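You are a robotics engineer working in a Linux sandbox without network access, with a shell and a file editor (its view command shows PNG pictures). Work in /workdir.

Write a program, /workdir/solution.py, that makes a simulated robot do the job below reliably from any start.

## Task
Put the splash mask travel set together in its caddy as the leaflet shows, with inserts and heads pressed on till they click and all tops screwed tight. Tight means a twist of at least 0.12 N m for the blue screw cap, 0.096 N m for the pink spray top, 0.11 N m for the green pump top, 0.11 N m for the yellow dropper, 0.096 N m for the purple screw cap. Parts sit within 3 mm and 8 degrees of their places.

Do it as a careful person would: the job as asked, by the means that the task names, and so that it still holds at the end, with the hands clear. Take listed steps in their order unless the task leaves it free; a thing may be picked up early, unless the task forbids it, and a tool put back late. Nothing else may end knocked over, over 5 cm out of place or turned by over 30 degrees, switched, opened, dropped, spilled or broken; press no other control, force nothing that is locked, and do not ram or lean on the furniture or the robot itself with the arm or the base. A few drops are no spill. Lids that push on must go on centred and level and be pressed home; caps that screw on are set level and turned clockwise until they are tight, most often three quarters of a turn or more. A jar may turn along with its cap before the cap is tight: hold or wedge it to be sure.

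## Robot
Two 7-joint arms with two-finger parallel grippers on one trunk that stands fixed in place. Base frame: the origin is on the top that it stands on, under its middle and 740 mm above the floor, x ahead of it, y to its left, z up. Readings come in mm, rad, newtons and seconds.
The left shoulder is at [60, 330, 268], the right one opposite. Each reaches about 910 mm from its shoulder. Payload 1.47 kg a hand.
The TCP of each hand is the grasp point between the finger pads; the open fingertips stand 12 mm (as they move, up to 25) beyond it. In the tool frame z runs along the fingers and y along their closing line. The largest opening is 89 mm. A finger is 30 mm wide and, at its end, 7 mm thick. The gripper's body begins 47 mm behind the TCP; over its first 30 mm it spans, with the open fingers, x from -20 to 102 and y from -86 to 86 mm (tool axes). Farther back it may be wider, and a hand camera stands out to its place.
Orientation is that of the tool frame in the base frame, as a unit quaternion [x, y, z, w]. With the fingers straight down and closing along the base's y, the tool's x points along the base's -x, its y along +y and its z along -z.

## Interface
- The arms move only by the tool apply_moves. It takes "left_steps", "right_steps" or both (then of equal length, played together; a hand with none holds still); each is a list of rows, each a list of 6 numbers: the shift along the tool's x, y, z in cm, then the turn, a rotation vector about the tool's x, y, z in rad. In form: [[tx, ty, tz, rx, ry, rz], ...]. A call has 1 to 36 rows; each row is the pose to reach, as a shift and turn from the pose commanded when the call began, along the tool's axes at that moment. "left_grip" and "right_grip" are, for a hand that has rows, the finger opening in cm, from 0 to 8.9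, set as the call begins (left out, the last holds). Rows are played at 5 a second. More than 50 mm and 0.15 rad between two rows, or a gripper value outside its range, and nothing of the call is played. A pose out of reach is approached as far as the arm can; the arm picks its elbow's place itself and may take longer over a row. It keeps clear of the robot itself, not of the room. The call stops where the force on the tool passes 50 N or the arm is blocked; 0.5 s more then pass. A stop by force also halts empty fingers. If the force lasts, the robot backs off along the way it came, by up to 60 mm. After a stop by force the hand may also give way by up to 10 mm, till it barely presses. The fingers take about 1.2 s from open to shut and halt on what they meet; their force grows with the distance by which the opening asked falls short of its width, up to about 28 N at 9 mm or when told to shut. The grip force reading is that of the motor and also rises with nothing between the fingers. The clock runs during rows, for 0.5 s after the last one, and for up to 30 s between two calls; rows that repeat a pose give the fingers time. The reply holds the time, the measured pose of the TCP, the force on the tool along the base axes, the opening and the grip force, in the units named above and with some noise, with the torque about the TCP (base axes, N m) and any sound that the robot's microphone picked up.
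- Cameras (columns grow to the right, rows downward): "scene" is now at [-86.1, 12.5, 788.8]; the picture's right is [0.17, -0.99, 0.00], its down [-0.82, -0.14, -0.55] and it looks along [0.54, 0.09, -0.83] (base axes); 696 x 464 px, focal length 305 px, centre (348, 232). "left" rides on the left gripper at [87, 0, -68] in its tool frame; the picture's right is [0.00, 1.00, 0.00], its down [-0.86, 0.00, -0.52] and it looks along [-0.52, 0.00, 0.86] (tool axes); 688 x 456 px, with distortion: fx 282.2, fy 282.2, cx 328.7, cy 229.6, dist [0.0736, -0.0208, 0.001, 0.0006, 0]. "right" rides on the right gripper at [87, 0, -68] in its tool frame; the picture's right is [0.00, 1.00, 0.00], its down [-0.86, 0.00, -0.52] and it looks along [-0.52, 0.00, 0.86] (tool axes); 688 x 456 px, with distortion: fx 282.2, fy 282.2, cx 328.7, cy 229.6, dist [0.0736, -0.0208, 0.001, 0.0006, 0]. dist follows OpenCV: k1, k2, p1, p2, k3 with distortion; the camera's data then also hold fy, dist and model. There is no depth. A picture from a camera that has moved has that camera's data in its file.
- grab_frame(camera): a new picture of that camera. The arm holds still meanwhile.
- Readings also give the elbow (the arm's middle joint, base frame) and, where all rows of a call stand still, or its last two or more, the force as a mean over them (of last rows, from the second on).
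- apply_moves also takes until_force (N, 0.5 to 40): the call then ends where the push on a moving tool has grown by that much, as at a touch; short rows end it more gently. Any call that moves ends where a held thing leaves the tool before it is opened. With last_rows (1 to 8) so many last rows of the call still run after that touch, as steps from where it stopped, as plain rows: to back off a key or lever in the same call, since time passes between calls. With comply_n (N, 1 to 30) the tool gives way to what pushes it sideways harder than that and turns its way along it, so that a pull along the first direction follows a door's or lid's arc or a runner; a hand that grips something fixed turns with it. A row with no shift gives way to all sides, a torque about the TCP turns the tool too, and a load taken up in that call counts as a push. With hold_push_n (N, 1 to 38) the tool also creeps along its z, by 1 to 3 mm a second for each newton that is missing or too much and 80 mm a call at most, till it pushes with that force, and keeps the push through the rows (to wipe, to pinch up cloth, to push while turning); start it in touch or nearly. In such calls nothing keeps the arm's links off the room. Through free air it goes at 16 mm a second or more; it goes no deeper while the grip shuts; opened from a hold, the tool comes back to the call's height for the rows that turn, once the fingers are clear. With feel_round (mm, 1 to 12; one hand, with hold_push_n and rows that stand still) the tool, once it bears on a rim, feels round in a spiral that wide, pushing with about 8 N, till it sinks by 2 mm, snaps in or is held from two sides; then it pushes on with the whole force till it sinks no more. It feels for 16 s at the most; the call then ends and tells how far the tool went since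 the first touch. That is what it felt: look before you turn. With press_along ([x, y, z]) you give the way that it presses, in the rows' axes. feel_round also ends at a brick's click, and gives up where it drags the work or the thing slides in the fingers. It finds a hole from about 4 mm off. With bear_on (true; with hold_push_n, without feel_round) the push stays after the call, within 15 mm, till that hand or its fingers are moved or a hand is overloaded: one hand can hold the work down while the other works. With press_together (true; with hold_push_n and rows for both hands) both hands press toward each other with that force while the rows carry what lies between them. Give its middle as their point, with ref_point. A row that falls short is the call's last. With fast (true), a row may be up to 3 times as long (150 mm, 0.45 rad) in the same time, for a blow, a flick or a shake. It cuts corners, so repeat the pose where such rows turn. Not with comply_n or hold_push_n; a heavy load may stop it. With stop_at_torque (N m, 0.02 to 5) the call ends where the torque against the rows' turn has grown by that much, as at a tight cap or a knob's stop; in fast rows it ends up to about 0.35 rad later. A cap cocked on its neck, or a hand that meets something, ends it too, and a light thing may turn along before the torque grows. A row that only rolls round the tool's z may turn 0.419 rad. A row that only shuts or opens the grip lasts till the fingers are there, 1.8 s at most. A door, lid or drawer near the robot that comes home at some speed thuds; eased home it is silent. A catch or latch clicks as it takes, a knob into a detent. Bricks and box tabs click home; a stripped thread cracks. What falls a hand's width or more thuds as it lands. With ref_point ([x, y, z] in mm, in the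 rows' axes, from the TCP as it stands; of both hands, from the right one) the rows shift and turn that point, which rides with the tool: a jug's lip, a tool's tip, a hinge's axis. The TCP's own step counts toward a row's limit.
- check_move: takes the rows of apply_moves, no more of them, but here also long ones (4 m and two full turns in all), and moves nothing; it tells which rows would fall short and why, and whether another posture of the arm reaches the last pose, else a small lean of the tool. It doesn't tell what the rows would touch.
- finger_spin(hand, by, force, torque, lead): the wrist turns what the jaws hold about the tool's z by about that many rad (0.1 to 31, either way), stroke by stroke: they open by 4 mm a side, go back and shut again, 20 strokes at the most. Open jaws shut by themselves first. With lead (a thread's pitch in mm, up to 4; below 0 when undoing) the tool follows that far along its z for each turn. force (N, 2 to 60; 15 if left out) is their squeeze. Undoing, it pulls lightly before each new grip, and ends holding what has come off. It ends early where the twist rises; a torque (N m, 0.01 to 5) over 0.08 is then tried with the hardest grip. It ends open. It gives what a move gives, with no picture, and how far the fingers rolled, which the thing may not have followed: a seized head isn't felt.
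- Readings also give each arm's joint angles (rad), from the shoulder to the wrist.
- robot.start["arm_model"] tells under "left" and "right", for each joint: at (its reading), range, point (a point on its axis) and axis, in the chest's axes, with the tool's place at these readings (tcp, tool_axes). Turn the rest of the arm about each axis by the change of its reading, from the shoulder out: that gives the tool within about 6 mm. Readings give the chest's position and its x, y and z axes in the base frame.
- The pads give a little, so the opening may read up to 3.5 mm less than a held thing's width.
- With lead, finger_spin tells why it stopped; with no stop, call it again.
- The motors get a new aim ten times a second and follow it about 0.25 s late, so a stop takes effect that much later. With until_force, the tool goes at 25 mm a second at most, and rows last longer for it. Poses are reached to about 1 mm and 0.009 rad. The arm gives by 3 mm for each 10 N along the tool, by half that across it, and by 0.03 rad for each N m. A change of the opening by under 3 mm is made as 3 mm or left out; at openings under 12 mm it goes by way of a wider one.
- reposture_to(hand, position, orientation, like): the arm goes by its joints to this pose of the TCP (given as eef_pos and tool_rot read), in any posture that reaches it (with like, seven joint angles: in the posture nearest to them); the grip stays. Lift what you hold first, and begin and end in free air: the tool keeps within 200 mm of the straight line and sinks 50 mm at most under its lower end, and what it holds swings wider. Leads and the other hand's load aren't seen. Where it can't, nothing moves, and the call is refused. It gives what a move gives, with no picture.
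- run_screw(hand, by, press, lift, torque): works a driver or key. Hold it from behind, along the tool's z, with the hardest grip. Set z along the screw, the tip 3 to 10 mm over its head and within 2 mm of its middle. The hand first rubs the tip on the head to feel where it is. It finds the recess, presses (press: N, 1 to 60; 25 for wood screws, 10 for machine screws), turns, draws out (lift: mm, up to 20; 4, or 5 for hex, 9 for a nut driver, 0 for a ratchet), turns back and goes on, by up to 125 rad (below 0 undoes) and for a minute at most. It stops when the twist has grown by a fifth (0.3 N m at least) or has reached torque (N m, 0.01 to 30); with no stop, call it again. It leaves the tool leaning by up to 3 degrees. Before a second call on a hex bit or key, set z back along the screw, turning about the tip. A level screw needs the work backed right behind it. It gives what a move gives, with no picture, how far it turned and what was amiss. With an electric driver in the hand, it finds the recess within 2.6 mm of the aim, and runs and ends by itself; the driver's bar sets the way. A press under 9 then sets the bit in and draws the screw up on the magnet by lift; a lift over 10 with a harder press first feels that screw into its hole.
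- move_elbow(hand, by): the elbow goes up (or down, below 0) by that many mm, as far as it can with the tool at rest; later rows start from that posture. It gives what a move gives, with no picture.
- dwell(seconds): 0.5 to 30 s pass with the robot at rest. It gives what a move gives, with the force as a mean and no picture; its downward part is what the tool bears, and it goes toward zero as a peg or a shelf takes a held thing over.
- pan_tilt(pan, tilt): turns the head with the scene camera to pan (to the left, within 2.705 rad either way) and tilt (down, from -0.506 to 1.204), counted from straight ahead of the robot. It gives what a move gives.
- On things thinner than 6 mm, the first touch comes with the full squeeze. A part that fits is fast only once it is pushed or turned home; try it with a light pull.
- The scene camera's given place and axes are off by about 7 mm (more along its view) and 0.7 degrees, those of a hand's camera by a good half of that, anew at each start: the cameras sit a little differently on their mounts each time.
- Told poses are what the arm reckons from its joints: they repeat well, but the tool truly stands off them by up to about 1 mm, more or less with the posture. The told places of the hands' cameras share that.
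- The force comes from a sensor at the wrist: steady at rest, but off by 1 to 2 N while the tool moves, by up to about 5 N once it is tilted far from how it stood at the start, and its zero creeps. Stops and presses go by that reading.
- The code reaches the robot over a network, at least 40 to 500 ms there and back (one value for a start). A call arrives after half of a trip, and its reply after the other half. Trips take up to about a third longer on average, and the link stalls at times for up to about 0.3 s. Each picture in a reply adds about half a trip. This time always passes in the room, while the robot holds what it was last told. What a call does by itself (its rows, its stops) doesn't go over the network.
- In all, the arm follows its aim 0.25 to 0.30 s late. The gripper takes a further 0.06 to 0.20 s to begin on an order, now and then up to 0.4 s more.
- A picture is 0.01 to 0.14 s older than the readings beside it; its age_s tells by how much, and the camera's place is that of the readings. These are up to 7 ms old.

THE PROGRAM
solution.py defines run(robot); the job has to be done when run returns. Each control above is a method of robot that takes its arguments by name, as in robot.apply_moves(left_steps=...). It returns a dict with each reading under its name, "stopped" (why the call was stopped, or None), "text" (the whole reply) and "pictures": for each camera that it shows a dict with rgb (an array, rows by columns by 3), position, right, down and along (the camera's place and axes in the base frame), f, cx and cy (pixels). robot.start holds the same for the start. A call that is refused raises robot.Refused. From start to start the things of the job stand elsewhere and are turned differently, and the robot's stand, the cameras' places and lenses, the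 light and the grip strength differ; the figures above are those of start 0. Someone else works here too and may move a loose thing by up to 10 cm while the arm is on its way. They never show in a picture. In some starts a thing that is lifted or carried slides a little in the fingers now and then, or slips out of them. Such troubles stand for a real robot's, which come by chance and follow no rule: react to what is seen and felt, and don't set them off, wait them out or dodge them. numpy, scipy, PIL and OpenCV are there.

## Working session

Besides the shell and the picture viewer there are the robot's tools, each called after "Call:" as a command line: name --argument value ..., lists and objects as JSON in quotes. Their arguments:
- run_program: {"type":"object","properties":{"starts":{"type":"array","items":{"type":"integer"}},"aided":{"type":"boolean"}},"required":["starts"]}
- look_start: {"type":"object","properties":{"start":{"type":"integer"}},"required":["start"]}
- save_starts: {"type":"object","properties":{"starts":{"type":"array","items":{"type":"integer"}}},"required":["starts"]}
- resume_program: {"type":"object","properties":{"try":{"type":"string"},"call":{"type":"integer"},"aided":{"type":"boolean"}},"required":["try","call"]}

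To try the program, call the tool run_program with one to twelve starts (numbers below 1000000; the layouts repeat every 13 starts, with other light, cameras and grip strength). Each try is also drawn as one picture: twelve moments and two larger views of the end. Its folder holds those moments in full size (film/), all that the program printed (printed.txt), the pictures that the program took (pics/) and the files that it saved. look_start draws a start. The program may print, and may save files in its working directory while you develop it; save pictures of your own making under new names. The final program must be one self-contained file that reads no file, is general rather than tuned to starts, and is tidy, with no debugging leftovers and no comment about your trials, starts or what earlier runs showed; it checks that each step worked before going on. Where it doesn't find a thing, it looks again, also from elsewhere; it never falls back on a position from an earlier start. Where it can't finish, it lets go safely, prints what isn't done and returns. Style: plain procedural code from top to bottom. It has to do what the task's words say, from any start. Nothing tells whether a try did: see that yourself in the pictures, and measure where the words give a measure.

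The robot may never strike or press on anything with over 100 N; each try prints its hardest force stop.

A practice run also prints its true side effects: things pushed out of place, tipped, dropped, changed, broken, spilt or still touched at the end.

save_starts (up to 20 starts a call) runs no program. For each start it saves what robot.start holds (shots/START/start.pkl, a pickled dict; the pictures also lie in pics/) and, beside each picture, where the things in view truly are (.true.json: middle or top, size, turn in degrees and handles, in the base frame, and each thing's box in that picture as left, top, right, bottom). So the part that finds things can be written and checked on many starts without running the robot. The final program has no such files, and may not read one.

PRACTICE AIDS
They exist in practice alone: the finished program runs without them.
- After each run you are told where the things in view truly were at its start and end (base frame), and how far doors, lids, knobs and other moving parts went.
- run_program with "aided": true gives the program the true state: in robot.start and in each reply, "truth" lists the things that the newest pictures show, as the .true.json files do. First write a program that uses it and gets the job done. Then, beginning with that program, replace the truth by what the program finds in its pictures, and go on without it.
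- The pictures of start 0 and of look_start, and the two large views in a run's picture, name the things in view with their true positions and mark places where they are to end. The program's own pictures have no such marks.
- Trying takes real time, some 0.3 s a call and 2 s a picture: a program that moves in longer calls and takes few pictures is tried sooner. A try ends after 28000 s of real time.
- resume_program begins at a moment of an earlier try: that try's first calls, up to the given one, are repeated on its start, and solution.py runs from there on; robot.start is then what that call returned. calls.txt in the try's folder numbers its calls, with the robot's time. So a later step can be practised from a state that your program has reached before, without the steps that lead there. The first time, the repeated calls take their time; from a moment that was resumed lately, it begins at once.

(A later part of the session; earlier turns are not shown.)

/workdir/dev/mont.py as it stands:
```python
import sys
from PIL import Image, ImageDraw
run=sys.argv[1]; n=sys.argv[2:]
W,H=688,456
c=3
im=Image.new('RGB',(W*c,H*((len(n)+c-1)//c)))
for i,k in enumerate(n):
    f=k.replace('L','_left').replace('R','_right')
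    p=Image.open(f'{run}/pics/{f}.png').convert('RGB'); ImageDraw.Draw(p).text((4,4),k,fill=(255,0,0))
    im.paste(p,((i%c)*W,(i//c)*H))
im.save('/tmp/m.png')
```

View /tmp/m.png

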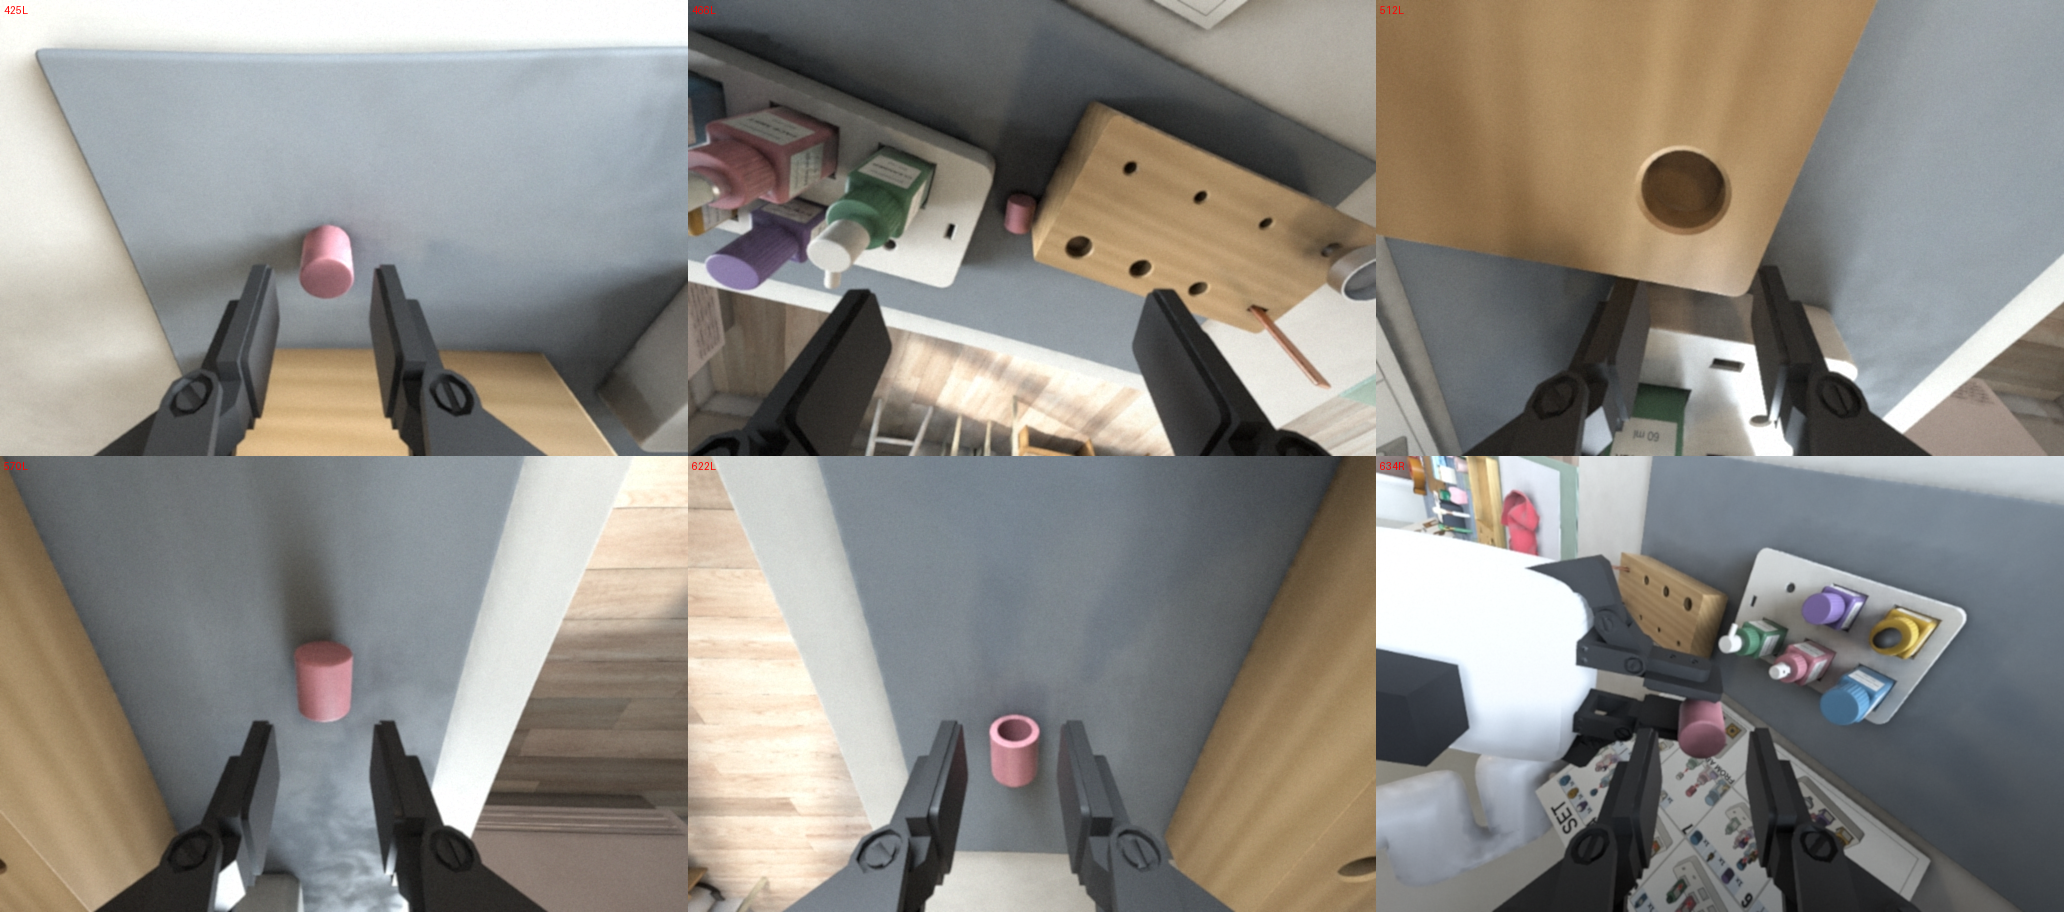

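```bash
cd /workdir && cat dev/calls.py; echo ----; sed -n 420,445p runs/042_start502/calls.txt | cut -c1-260; echo ...; grep -n -i "stop\|thud" runs/042_start502/calls.txt | cut -c1-260 | tail -20; echo ---- 510; sed -n 418,440p runs/042_start510/calls.txt | cut -c1-260
```

```text
import sys
L=[l.split() for l in open(sys.argv[1]+'/calls.txt')]
s=''.join({'apply_moves':'a','reposture_to':'R','grab_frame':'g','finger_spin':'S','dwell':'d','check_move':'c','move_elbow':'e'}.get(l[3],'?') for l in L if len(l)>3)
print('\n'.join(f'{i+1:4d} '+s[i:i+100] for i in range(0,len(s),100)))
import os
p=sorted((f for f in os.listdir(sys.argv[1]+'/pics') if f.endswith('.png')),key=lambda f:int(f.split('_')[0]))[3:]
g=[i+1 for i,c in enumerate(s) if c=='g']
print(len(p),len(g))
print(' '.join(f"{c}:{f[:-4].replace('_left','L').replace('_right','R')}" for c,f in zip(g,p) if c>int(sys.argv[2])))
----
420 707.7 s reposture_to
421 707.8 s grab_frame
422 710.6 s reposture_to
423 710.7 s grab_frame
424 729.4 s reposture_to
425 729.5 s grab_frame
426 732.2 s reposture_to
427 732.3 s grab_frame
428 734.9 s reposture_to
429 735.0 s grab_frame
430 737.8 s reposture_to
431 737.9 s grab_frame
432 755.2 s reposture_to
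433 755.3 s grab_frame
434 758.0 s reposture_to
435 758.1 s grab_frame
436 760.7 s reposture_to
437 760.8 s grab_frame
438 763.6 s reposture_to
439 763.7 s grab_frame
440 780.8 s reposture_to
441 781.0 s grab_frame
442 783.6 s reposture_to
443 783.7 s grab_frame
444 786.3 s reposture_to
445 786.5 s grab_frame
...
---- 510
418 698.7 s apply_moves
419 698.7 s grab_frame
420 700.5 s reposture_to
421 702.0 s apply_moves
422 704.6 s apply_moves
423 704.7 s grab_frame
424 705.6 s apply_moves
425 706.8 s apply_moves
426 708.2 s apply_moves
427 709.5 s apply_moves
428 709.9 s apply_moves
429 714.7 s apply_moves
430 715.8 s apply_moves
431 716.6 s apply_moves
432 724.5 s apply_moves
433 725.5 s apply_moves
434 726.6 s reposture_to
435 728.6 s apply_moves
436 730.2 s apply_moves
437 731.7 s reposture_to
438 731.8 s grab_frame
439 733.8 s reposture_to
440 733.9 s grab_frame
```

```bash
cd /workdir && sed -n 622,660p solution.py; grep -n "def let_go" -A16 solution.py; grep -n "let_go(" solution.py; ls runs/042_start502 runs/042_start510; ls runs/042_start502/pics | grep png | awk -F_ '$1>=420 && $1<=530' | tr '\n' ' '; echo; ls runs/042_start510/pics | grep png | awk -F_ '$1>=415 && $1<=470' | tr '\n' ' '
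```

```text
    return reply


def set_opening(hand, opening):
    play(hand, [STILL], opening)


def move(hand, position, tool=None, step=40.0, **options):
    """Go to a pose on a straight line."""
    here, now = AIM[hand]
    shift = now.inv().apply(np.asarray(position, float) - here)
    twist = np.zeros(3) if tool is None else (now.inv() * tool).as_rotvec()
    count = int(np.clip(np.ceil(max(np.linalg.norm(shift) / step, np.linalg.norm(twist) / 0.13)), 1, 36))
    return play(hand, np.outer(np.arange(1, count + 1) / count, np.r_[shift / 10, twist]), **options)


def advance(hand, position, gently=False):
    """Go along the fingers to a position, or until something is touched twice over. Gives the way that is left."""
    step, touch = (1.5, 6) if gently else (5, 8)
    for _ in range(2):
        if not move(hand, position, step=step, until_force=touch)['stopped']:
            break
    return (position - pose(hand)[0]) @ AIM[hand][1].apply(Z)


def back_off(hand, distance):
    position, tool = AIM[hand]
    move(hand, position - tool.apply(Z) * distance)


def above(position, tool, height):
    """The point at that height from which the fingers point at a position."""
    return position + tool.apply(Z) * (height - position[2]) / tool.apply(Z)[2]


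def rise(hand, height):
    here, _ = AIM[hand]
    if here[2] < height - 1:
        move(hand, [here[0], here[1], height])
1071:def let_go(hand, width):
1072-    """Open the fingers and rise: narrowly and slowly round a thin part, so that they keep it from tipping."""
1073-    unload(hand)
1074-    set_opening(hand, width + min(width, 8))
1075-    move(hand, above(*AIM[hand], safe_height()), step=min(width, 40))
1076-
1077-
1078-def free_spot(hand, name):
1079-    """The place on that hand's side of the mat that is farthest from everything."""
1080-    places = np.arange(-70, 71, 20)[:, None] + 1j * SIDE[hand] * np.arange(140, 301, 20)
1081-    taken = obstacles(name)[:, :2]
1082-    return max(on_caddy(CADDY[hand], places.ravel(), MAT_TOP),
1083-               key=lambda spot: np.linalg.norm(taken - spot[:2], axis=1).min())
1084-
1085-
1086-def put_down(hand, name, position, tool):
1087-    """Set a held part down gently."""
1071:def let_go(hand, width):
1090:    let_go(hand, read(hand, 'opening'))
1202:        let_go(hand, width + 6)
1210:        let_go(hand, width)
1228:        let_go(hand, part['width'])
runs/042_start502:
calls.txt
film
film.png
pics
printed.txt
solution.py

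runs/042_start510:
calls.txt
film
film.png
pics
printed.txt
solution.py
421_left.png 425_left.png 437_left.png 439_left.png 441_left.png 444_right.png 446_right.png 448_right.png 451_left.png 453_left.png 455_left.png 458_right.png 460_right.png 462_right.png 466_left.png 468_left.png 470_left.png 472_left.png 474_left.png 476_left.png 478_left.png 480_left.png 483_left.png 485_left.png 487_left.png 489_left.png 491_left.png 493_left.png 495_left.png 497_left.png 500_left.png 502_left.png 504_left.png 506_left.png 508_left.png 512_left.png 529_left.png 
426_left.png 430_left.png 446_left.png 450_left.png 463_left.png 465_left.png 468_left.png 
```

```bash
cd /workdir && python3 dev/calls.py runs/042_start510 405 | cut -c1-500 | tail -12; python3 dev/mont.py runs/042_start510 426L 430L 446L 450L 463L 465L; sed -n 1086,1092p solution.py; sed -n 1180,1269p solution.py
```

```text
 401 agaaaaaRaaaaagagRagRaagaaaaaaaaaaRaaRgRgRgRRgRgRgRRgRgRgRRgRgRgRRgRgRgRgRgRgRgRgRgRgRgRgRgRgRgRgaRRg
 501 RgRgRgaRRRgRaagaaaaaaRaaRgRgRgRRgRgRgRRgRgRgRRgRgRgRRgRgRgRgRgRgRgRgRgRgRgRgRgRgRgRgaRRgRgRgRgRgRaag
 601 aaaaaaaRaRgRgRgRRgRgRgRRgRgRgRRgRgRgRRgRgRgRgRgRgRgRgRgRgRgRgRgRgRgRgaRRgRgRgRgRgRaagaaaaaaaRaRgRgRg
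 701 RRgRgRgRRgRgRgRRgRgRgRRgRgRgRgRgRgRgRgRgRgRgRgRgRgRgRgaRRgRgRgRgRgRaaaaaaRaRgRgRgRRgRgRgRRgRgRgRRgRg
 801 RgRRgRgRgRgRgRgRgRgRgRgRgRgRgRgRgRgRgRgRgRgRgRaagaaaaaaRaaRgRgRgRRgRgRgRRgRgRgRRgRgRgRRgRgRgRgRgRgRg
 901 RgRgRgRgRgRgRgRgRgRgRgRgRgRgRaagaaaaaRaaRgRgRgRRgRgRgRRgRgRgRRgRgRgRRgRgRgRgRgRgRgRgRgRgRgRgRgRgRgRg
1001 RgRgRgRgRgRaagaaaaaRaaRgRgRgRRgRgRgRRgRgRgRRgRgRgRRgRgRgRgRgRgRgRgRgRgRgRgRgRgRgRgRgRgRgRgRgRaagaaaa
1101 aRaaRgRgRgRRgRgRgRRgRgRgRRgRgRgRRgRgRgRgRgRgRgRgRgRgRgRgRgRgRgRgRgRgRgRgRgRaagaaaaaaRaaRgRgRgRRgRgRg
1201 RRgRgRgRRgRgRgRRgRgRgRgRgRgRgRgRgRgRgRgRgRgRgRgRgRgRgRgRgRaagaaaaaaRaaRgRgRgRRgRgRgRRgRgRgRRgRgRgRRg
1301 RgRgRgRgRgRgRgRgRgRgRgRgRgRgRgRgRgRgRgRgRaagaaaaaR
428 428
414:463L 416:465L 419:468L 423:472L 438:488L 440:490L 442:492L 445:495R 447:497R 449:499R 452:502L 454:504L 456:506L 459:509R 461:511R 463:513R 466:517L 468:519L 470:521L 472:523L 474:525L 476:527L 478:529L 480:531L 482:534L 484:536L 486:538L 488:540L 490:542L 492:544L 494:546L 496:548L 500:553R 502:555R 504:557R 506:559R 511:564L 515:568L 526:580L 528:582L 530:584L 533:587R 535:589R 537:591R 540:594L 542:596L 544:598L 547:601R 549:603R 551:605R 554:608L 556:610L 558:613L 560:615L 562:617L 564:6
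def put_down(hand, name, position, tool):
    """Set a held part down gently."""
    carry(hand, above(position, tool, safe_height(name)), tool)
    advance(hand, above(position, tool, MAT_TOP + 25))
    let_go(hand, read(hand, 'opening'))


        done = (before.inv() * pose(hand)[1]).as_rotvec()[2]
        turned, stroke = turned + done, stroke + done
        twist = read(hand, 'torque')[2] - idle
        if near and twist > 1.45 * part['tight']:
            if turned < 5:  # tight too soon, so it sits askew: undo it
                play(hand, [[0, 0, -0.2 * share, 0, 0, -stroke * share] for share in np.arange(1, 27) / 26])
            return turned >= 5
        near = 5 if reply['stopped'] and not near else (near if twist > 0.05 else max(near - 1, 0))
    return False


def fit_part(hand, name, grip):
    """Carry the held part to its place, fit it and let go. Tells whether it is fitted; if not, the hand stays shut."""
    part = PARTS[name]
    goal, width = seated(hand, name)[0], part['width']
    over_goal = np.r_[goal[:2], safe_height(name)], fitting_tool(hand, name, grip)
    if not (holding(hand, width) and carry(hand, *over_goal) and holding(hand, width)):
        return False
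    LINK['clicked'] = False
    target = goal + tcp_over(part) + Z * (6 if name == 'pink hood' else PROUD[part['how']])
    placed = lower(hand, part, target)
    if part['how'] != 'stand' and read(hand, 'opening') < EMPTY:  # it slipped out right over its place
        let_go(hand, width + 6)
        placed = advance(hand, target) < 2.5
        set_opening(hand, 0)
    fitted = placed and holding(hand, width)
    if fitted and part['how'] != 'stand':
        fitted = press_home(hand, name) if part['how'] == 'press' else screw_tight(hand, part)
    if fitted:
        WHERE[name] = seated(hand, name)
        let_go(hand, width)
    else:
        rise(hand, safe_height(name))
    return fitted


def stands_there(hand, name):
    """Whether pictures show the part where it was let go. A spatula that has tipped in its slot is stood up."""
    part, (place, attitude) = PARTS[name], WHERE[name]
    for _ in range(4):
        seen = locate([look(hand)], name, part, 6)
        lean = abs((WHERE[name][0] - place) @ attitude.apply(Y))
        WHERE[name] = place, attitude
        if not (seen and name == 'spatula' and lean > 3.5):
            break
        set_opening(hand, part['width'] + 20)
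        advance(hand, place + tcp_over(part) + 7 * Z)
        set_opening(hand, 0)
        let_go(hand, part['width'])
    if seen and name == 'spatula':  # from the end of its slot, it looks much the same lying as standing
        move(hand, AIM[hand][0] + attitude.apply(70 * Y))
        seen = best_match([look(hand)], part, place, [attitude], 4.5)[0] > STILL_THERE
    return seen


def do_part(name):
    """Put one part in its place, finding it anew whenever a step fails. Tells whether it is there."""
    part = PARTS[name]
    for _ in range(12):
        if not (name in WHERE or look_again(name, (380, 520)) or look_again(name, (320, 450, 570))):
            return False
        place, attitude = WHERE[name]
        hand = nearer_hand(place)
        if part['how'] == 'stand' and tilt_of(attitude) < 8 and np.linalg.norm(place - seated(hand, name)[0]) < 5:
            return True
        park(OTHER[hand])
        grip = pick(hand, name)
        if grip:
            came_from = grip_pose(name, grip) if grip.use == 'fit' else None
            if grip.use == 'pass':
                hand, grip = hand_over(hand, name, grip)
            if grip.use == 'fit' and fit_part(hand, name, grip):
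                if part['how'] != 'stand' or stands_there(hand, name):
                    return True
            elif read(hand, 'opening') > EMPTY:
                put_down(hand, name, *(came_from or (free_spot(hand, name), down(180))))
        del WHERE[name]
    return False


def run(robot):
    LINK.update(robot=robot, readings=robot.start, clicked=False)
    AIM.update({hand: pose(hand) for hand in SIDE})
    to_do = list(PARTS)
    if find_everything():
        while to_do and do_part(to_do[0]):
            to_do.pop(0)
    for hand in SIDE:
        park(hand)
    print('Not done: ' + ', '.join(to_do) if to_do else 'The travel set is put together.')
```

View /tmp/m.png

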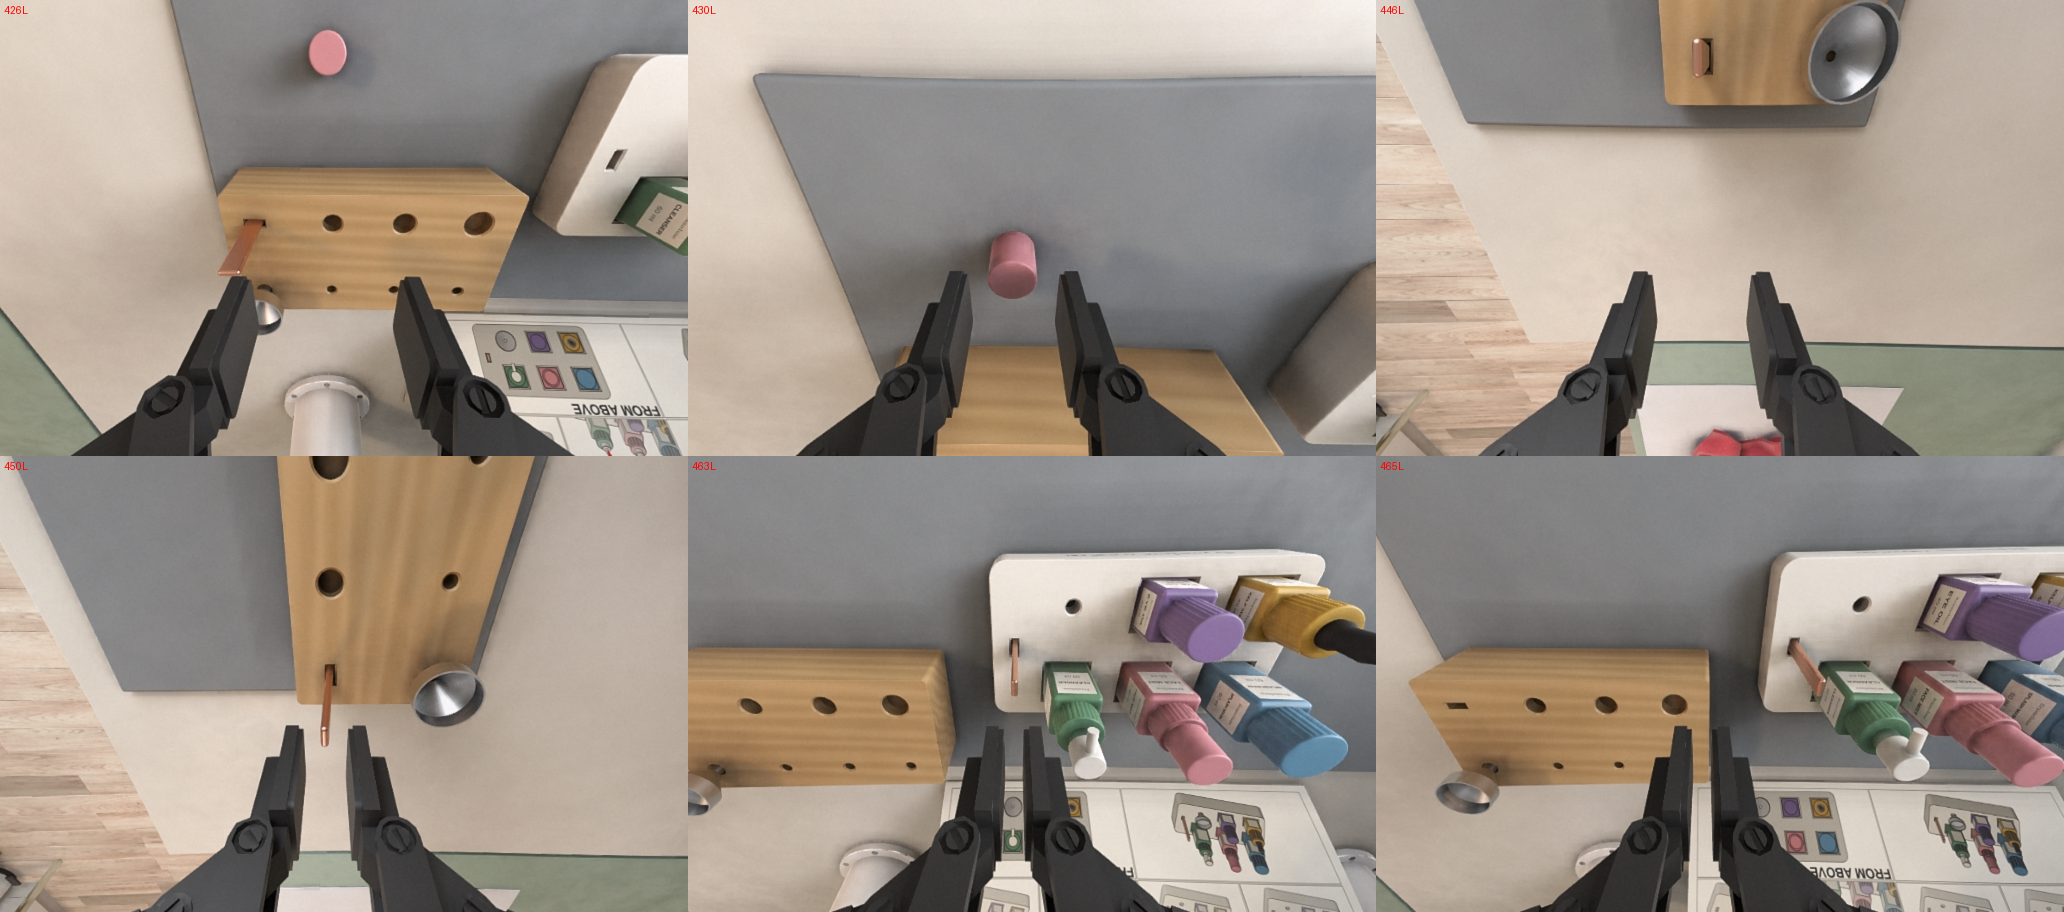

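```bash
cd /workdir && python3 dev/mont.py runs/042_start510 468L 472L 488L 490L 564L 568L
```

```text
(no output)
```

View /tmp/m.png

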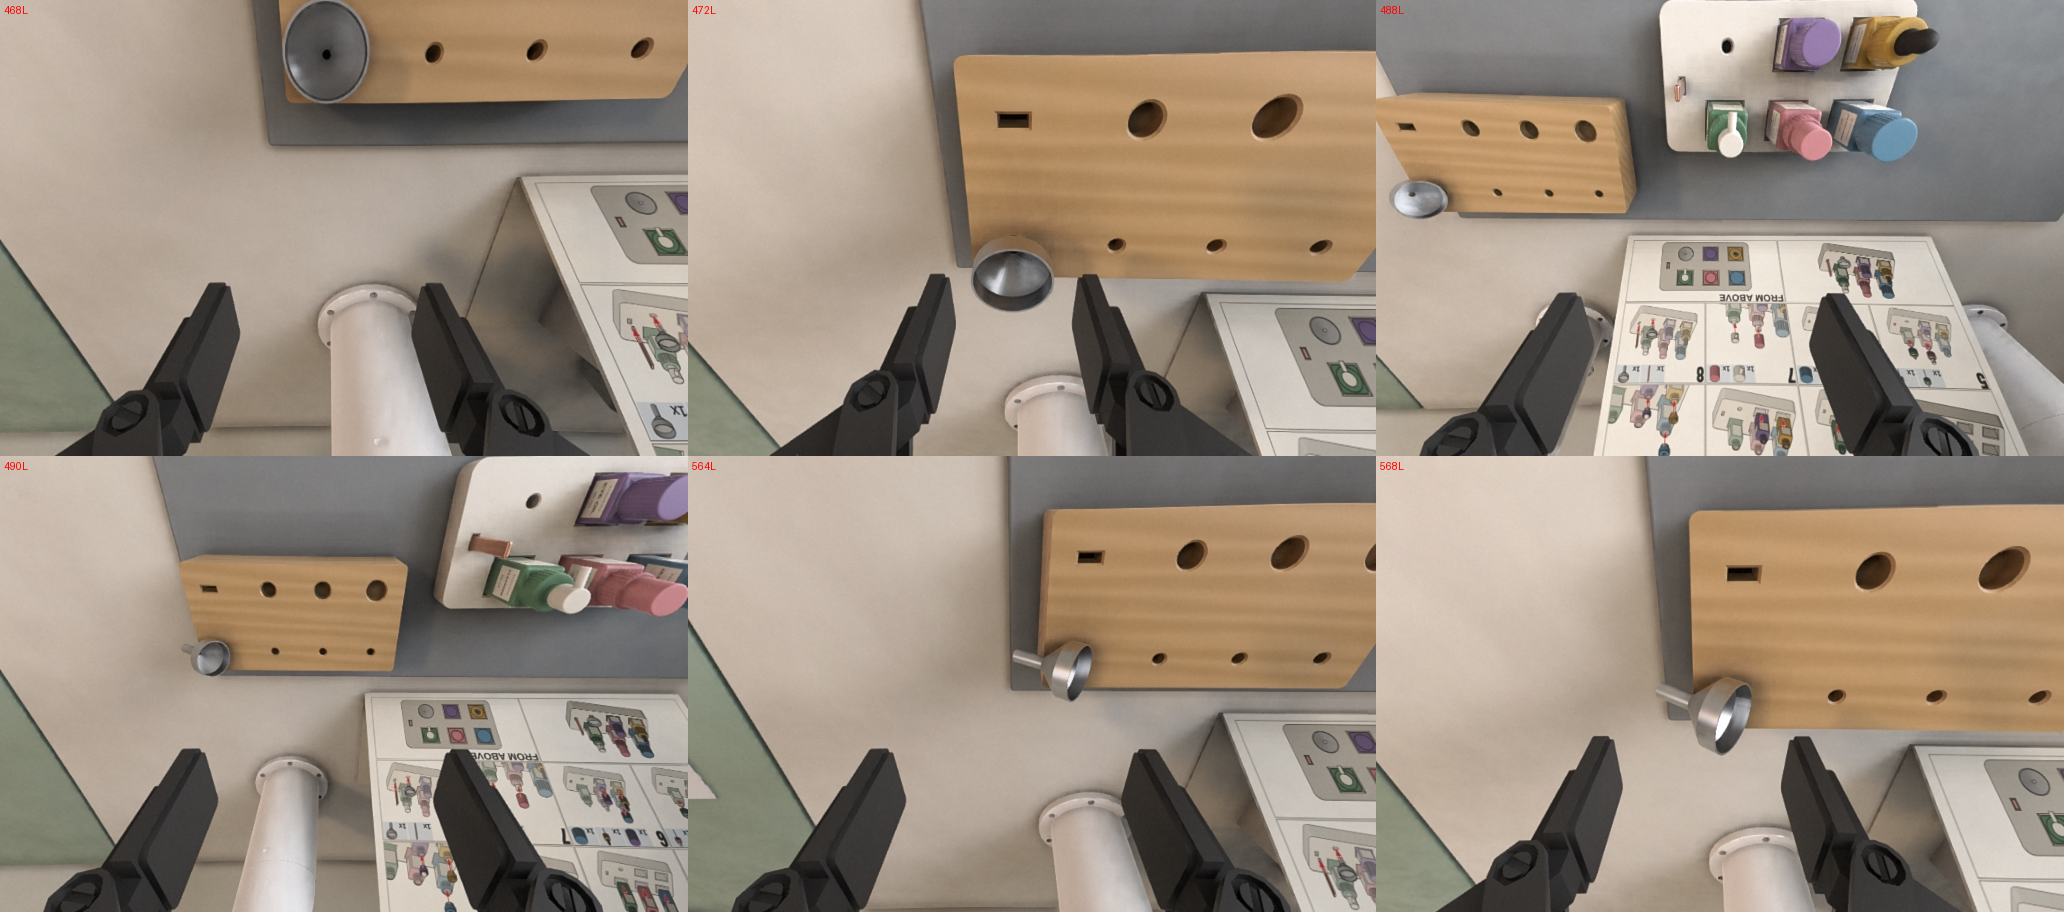

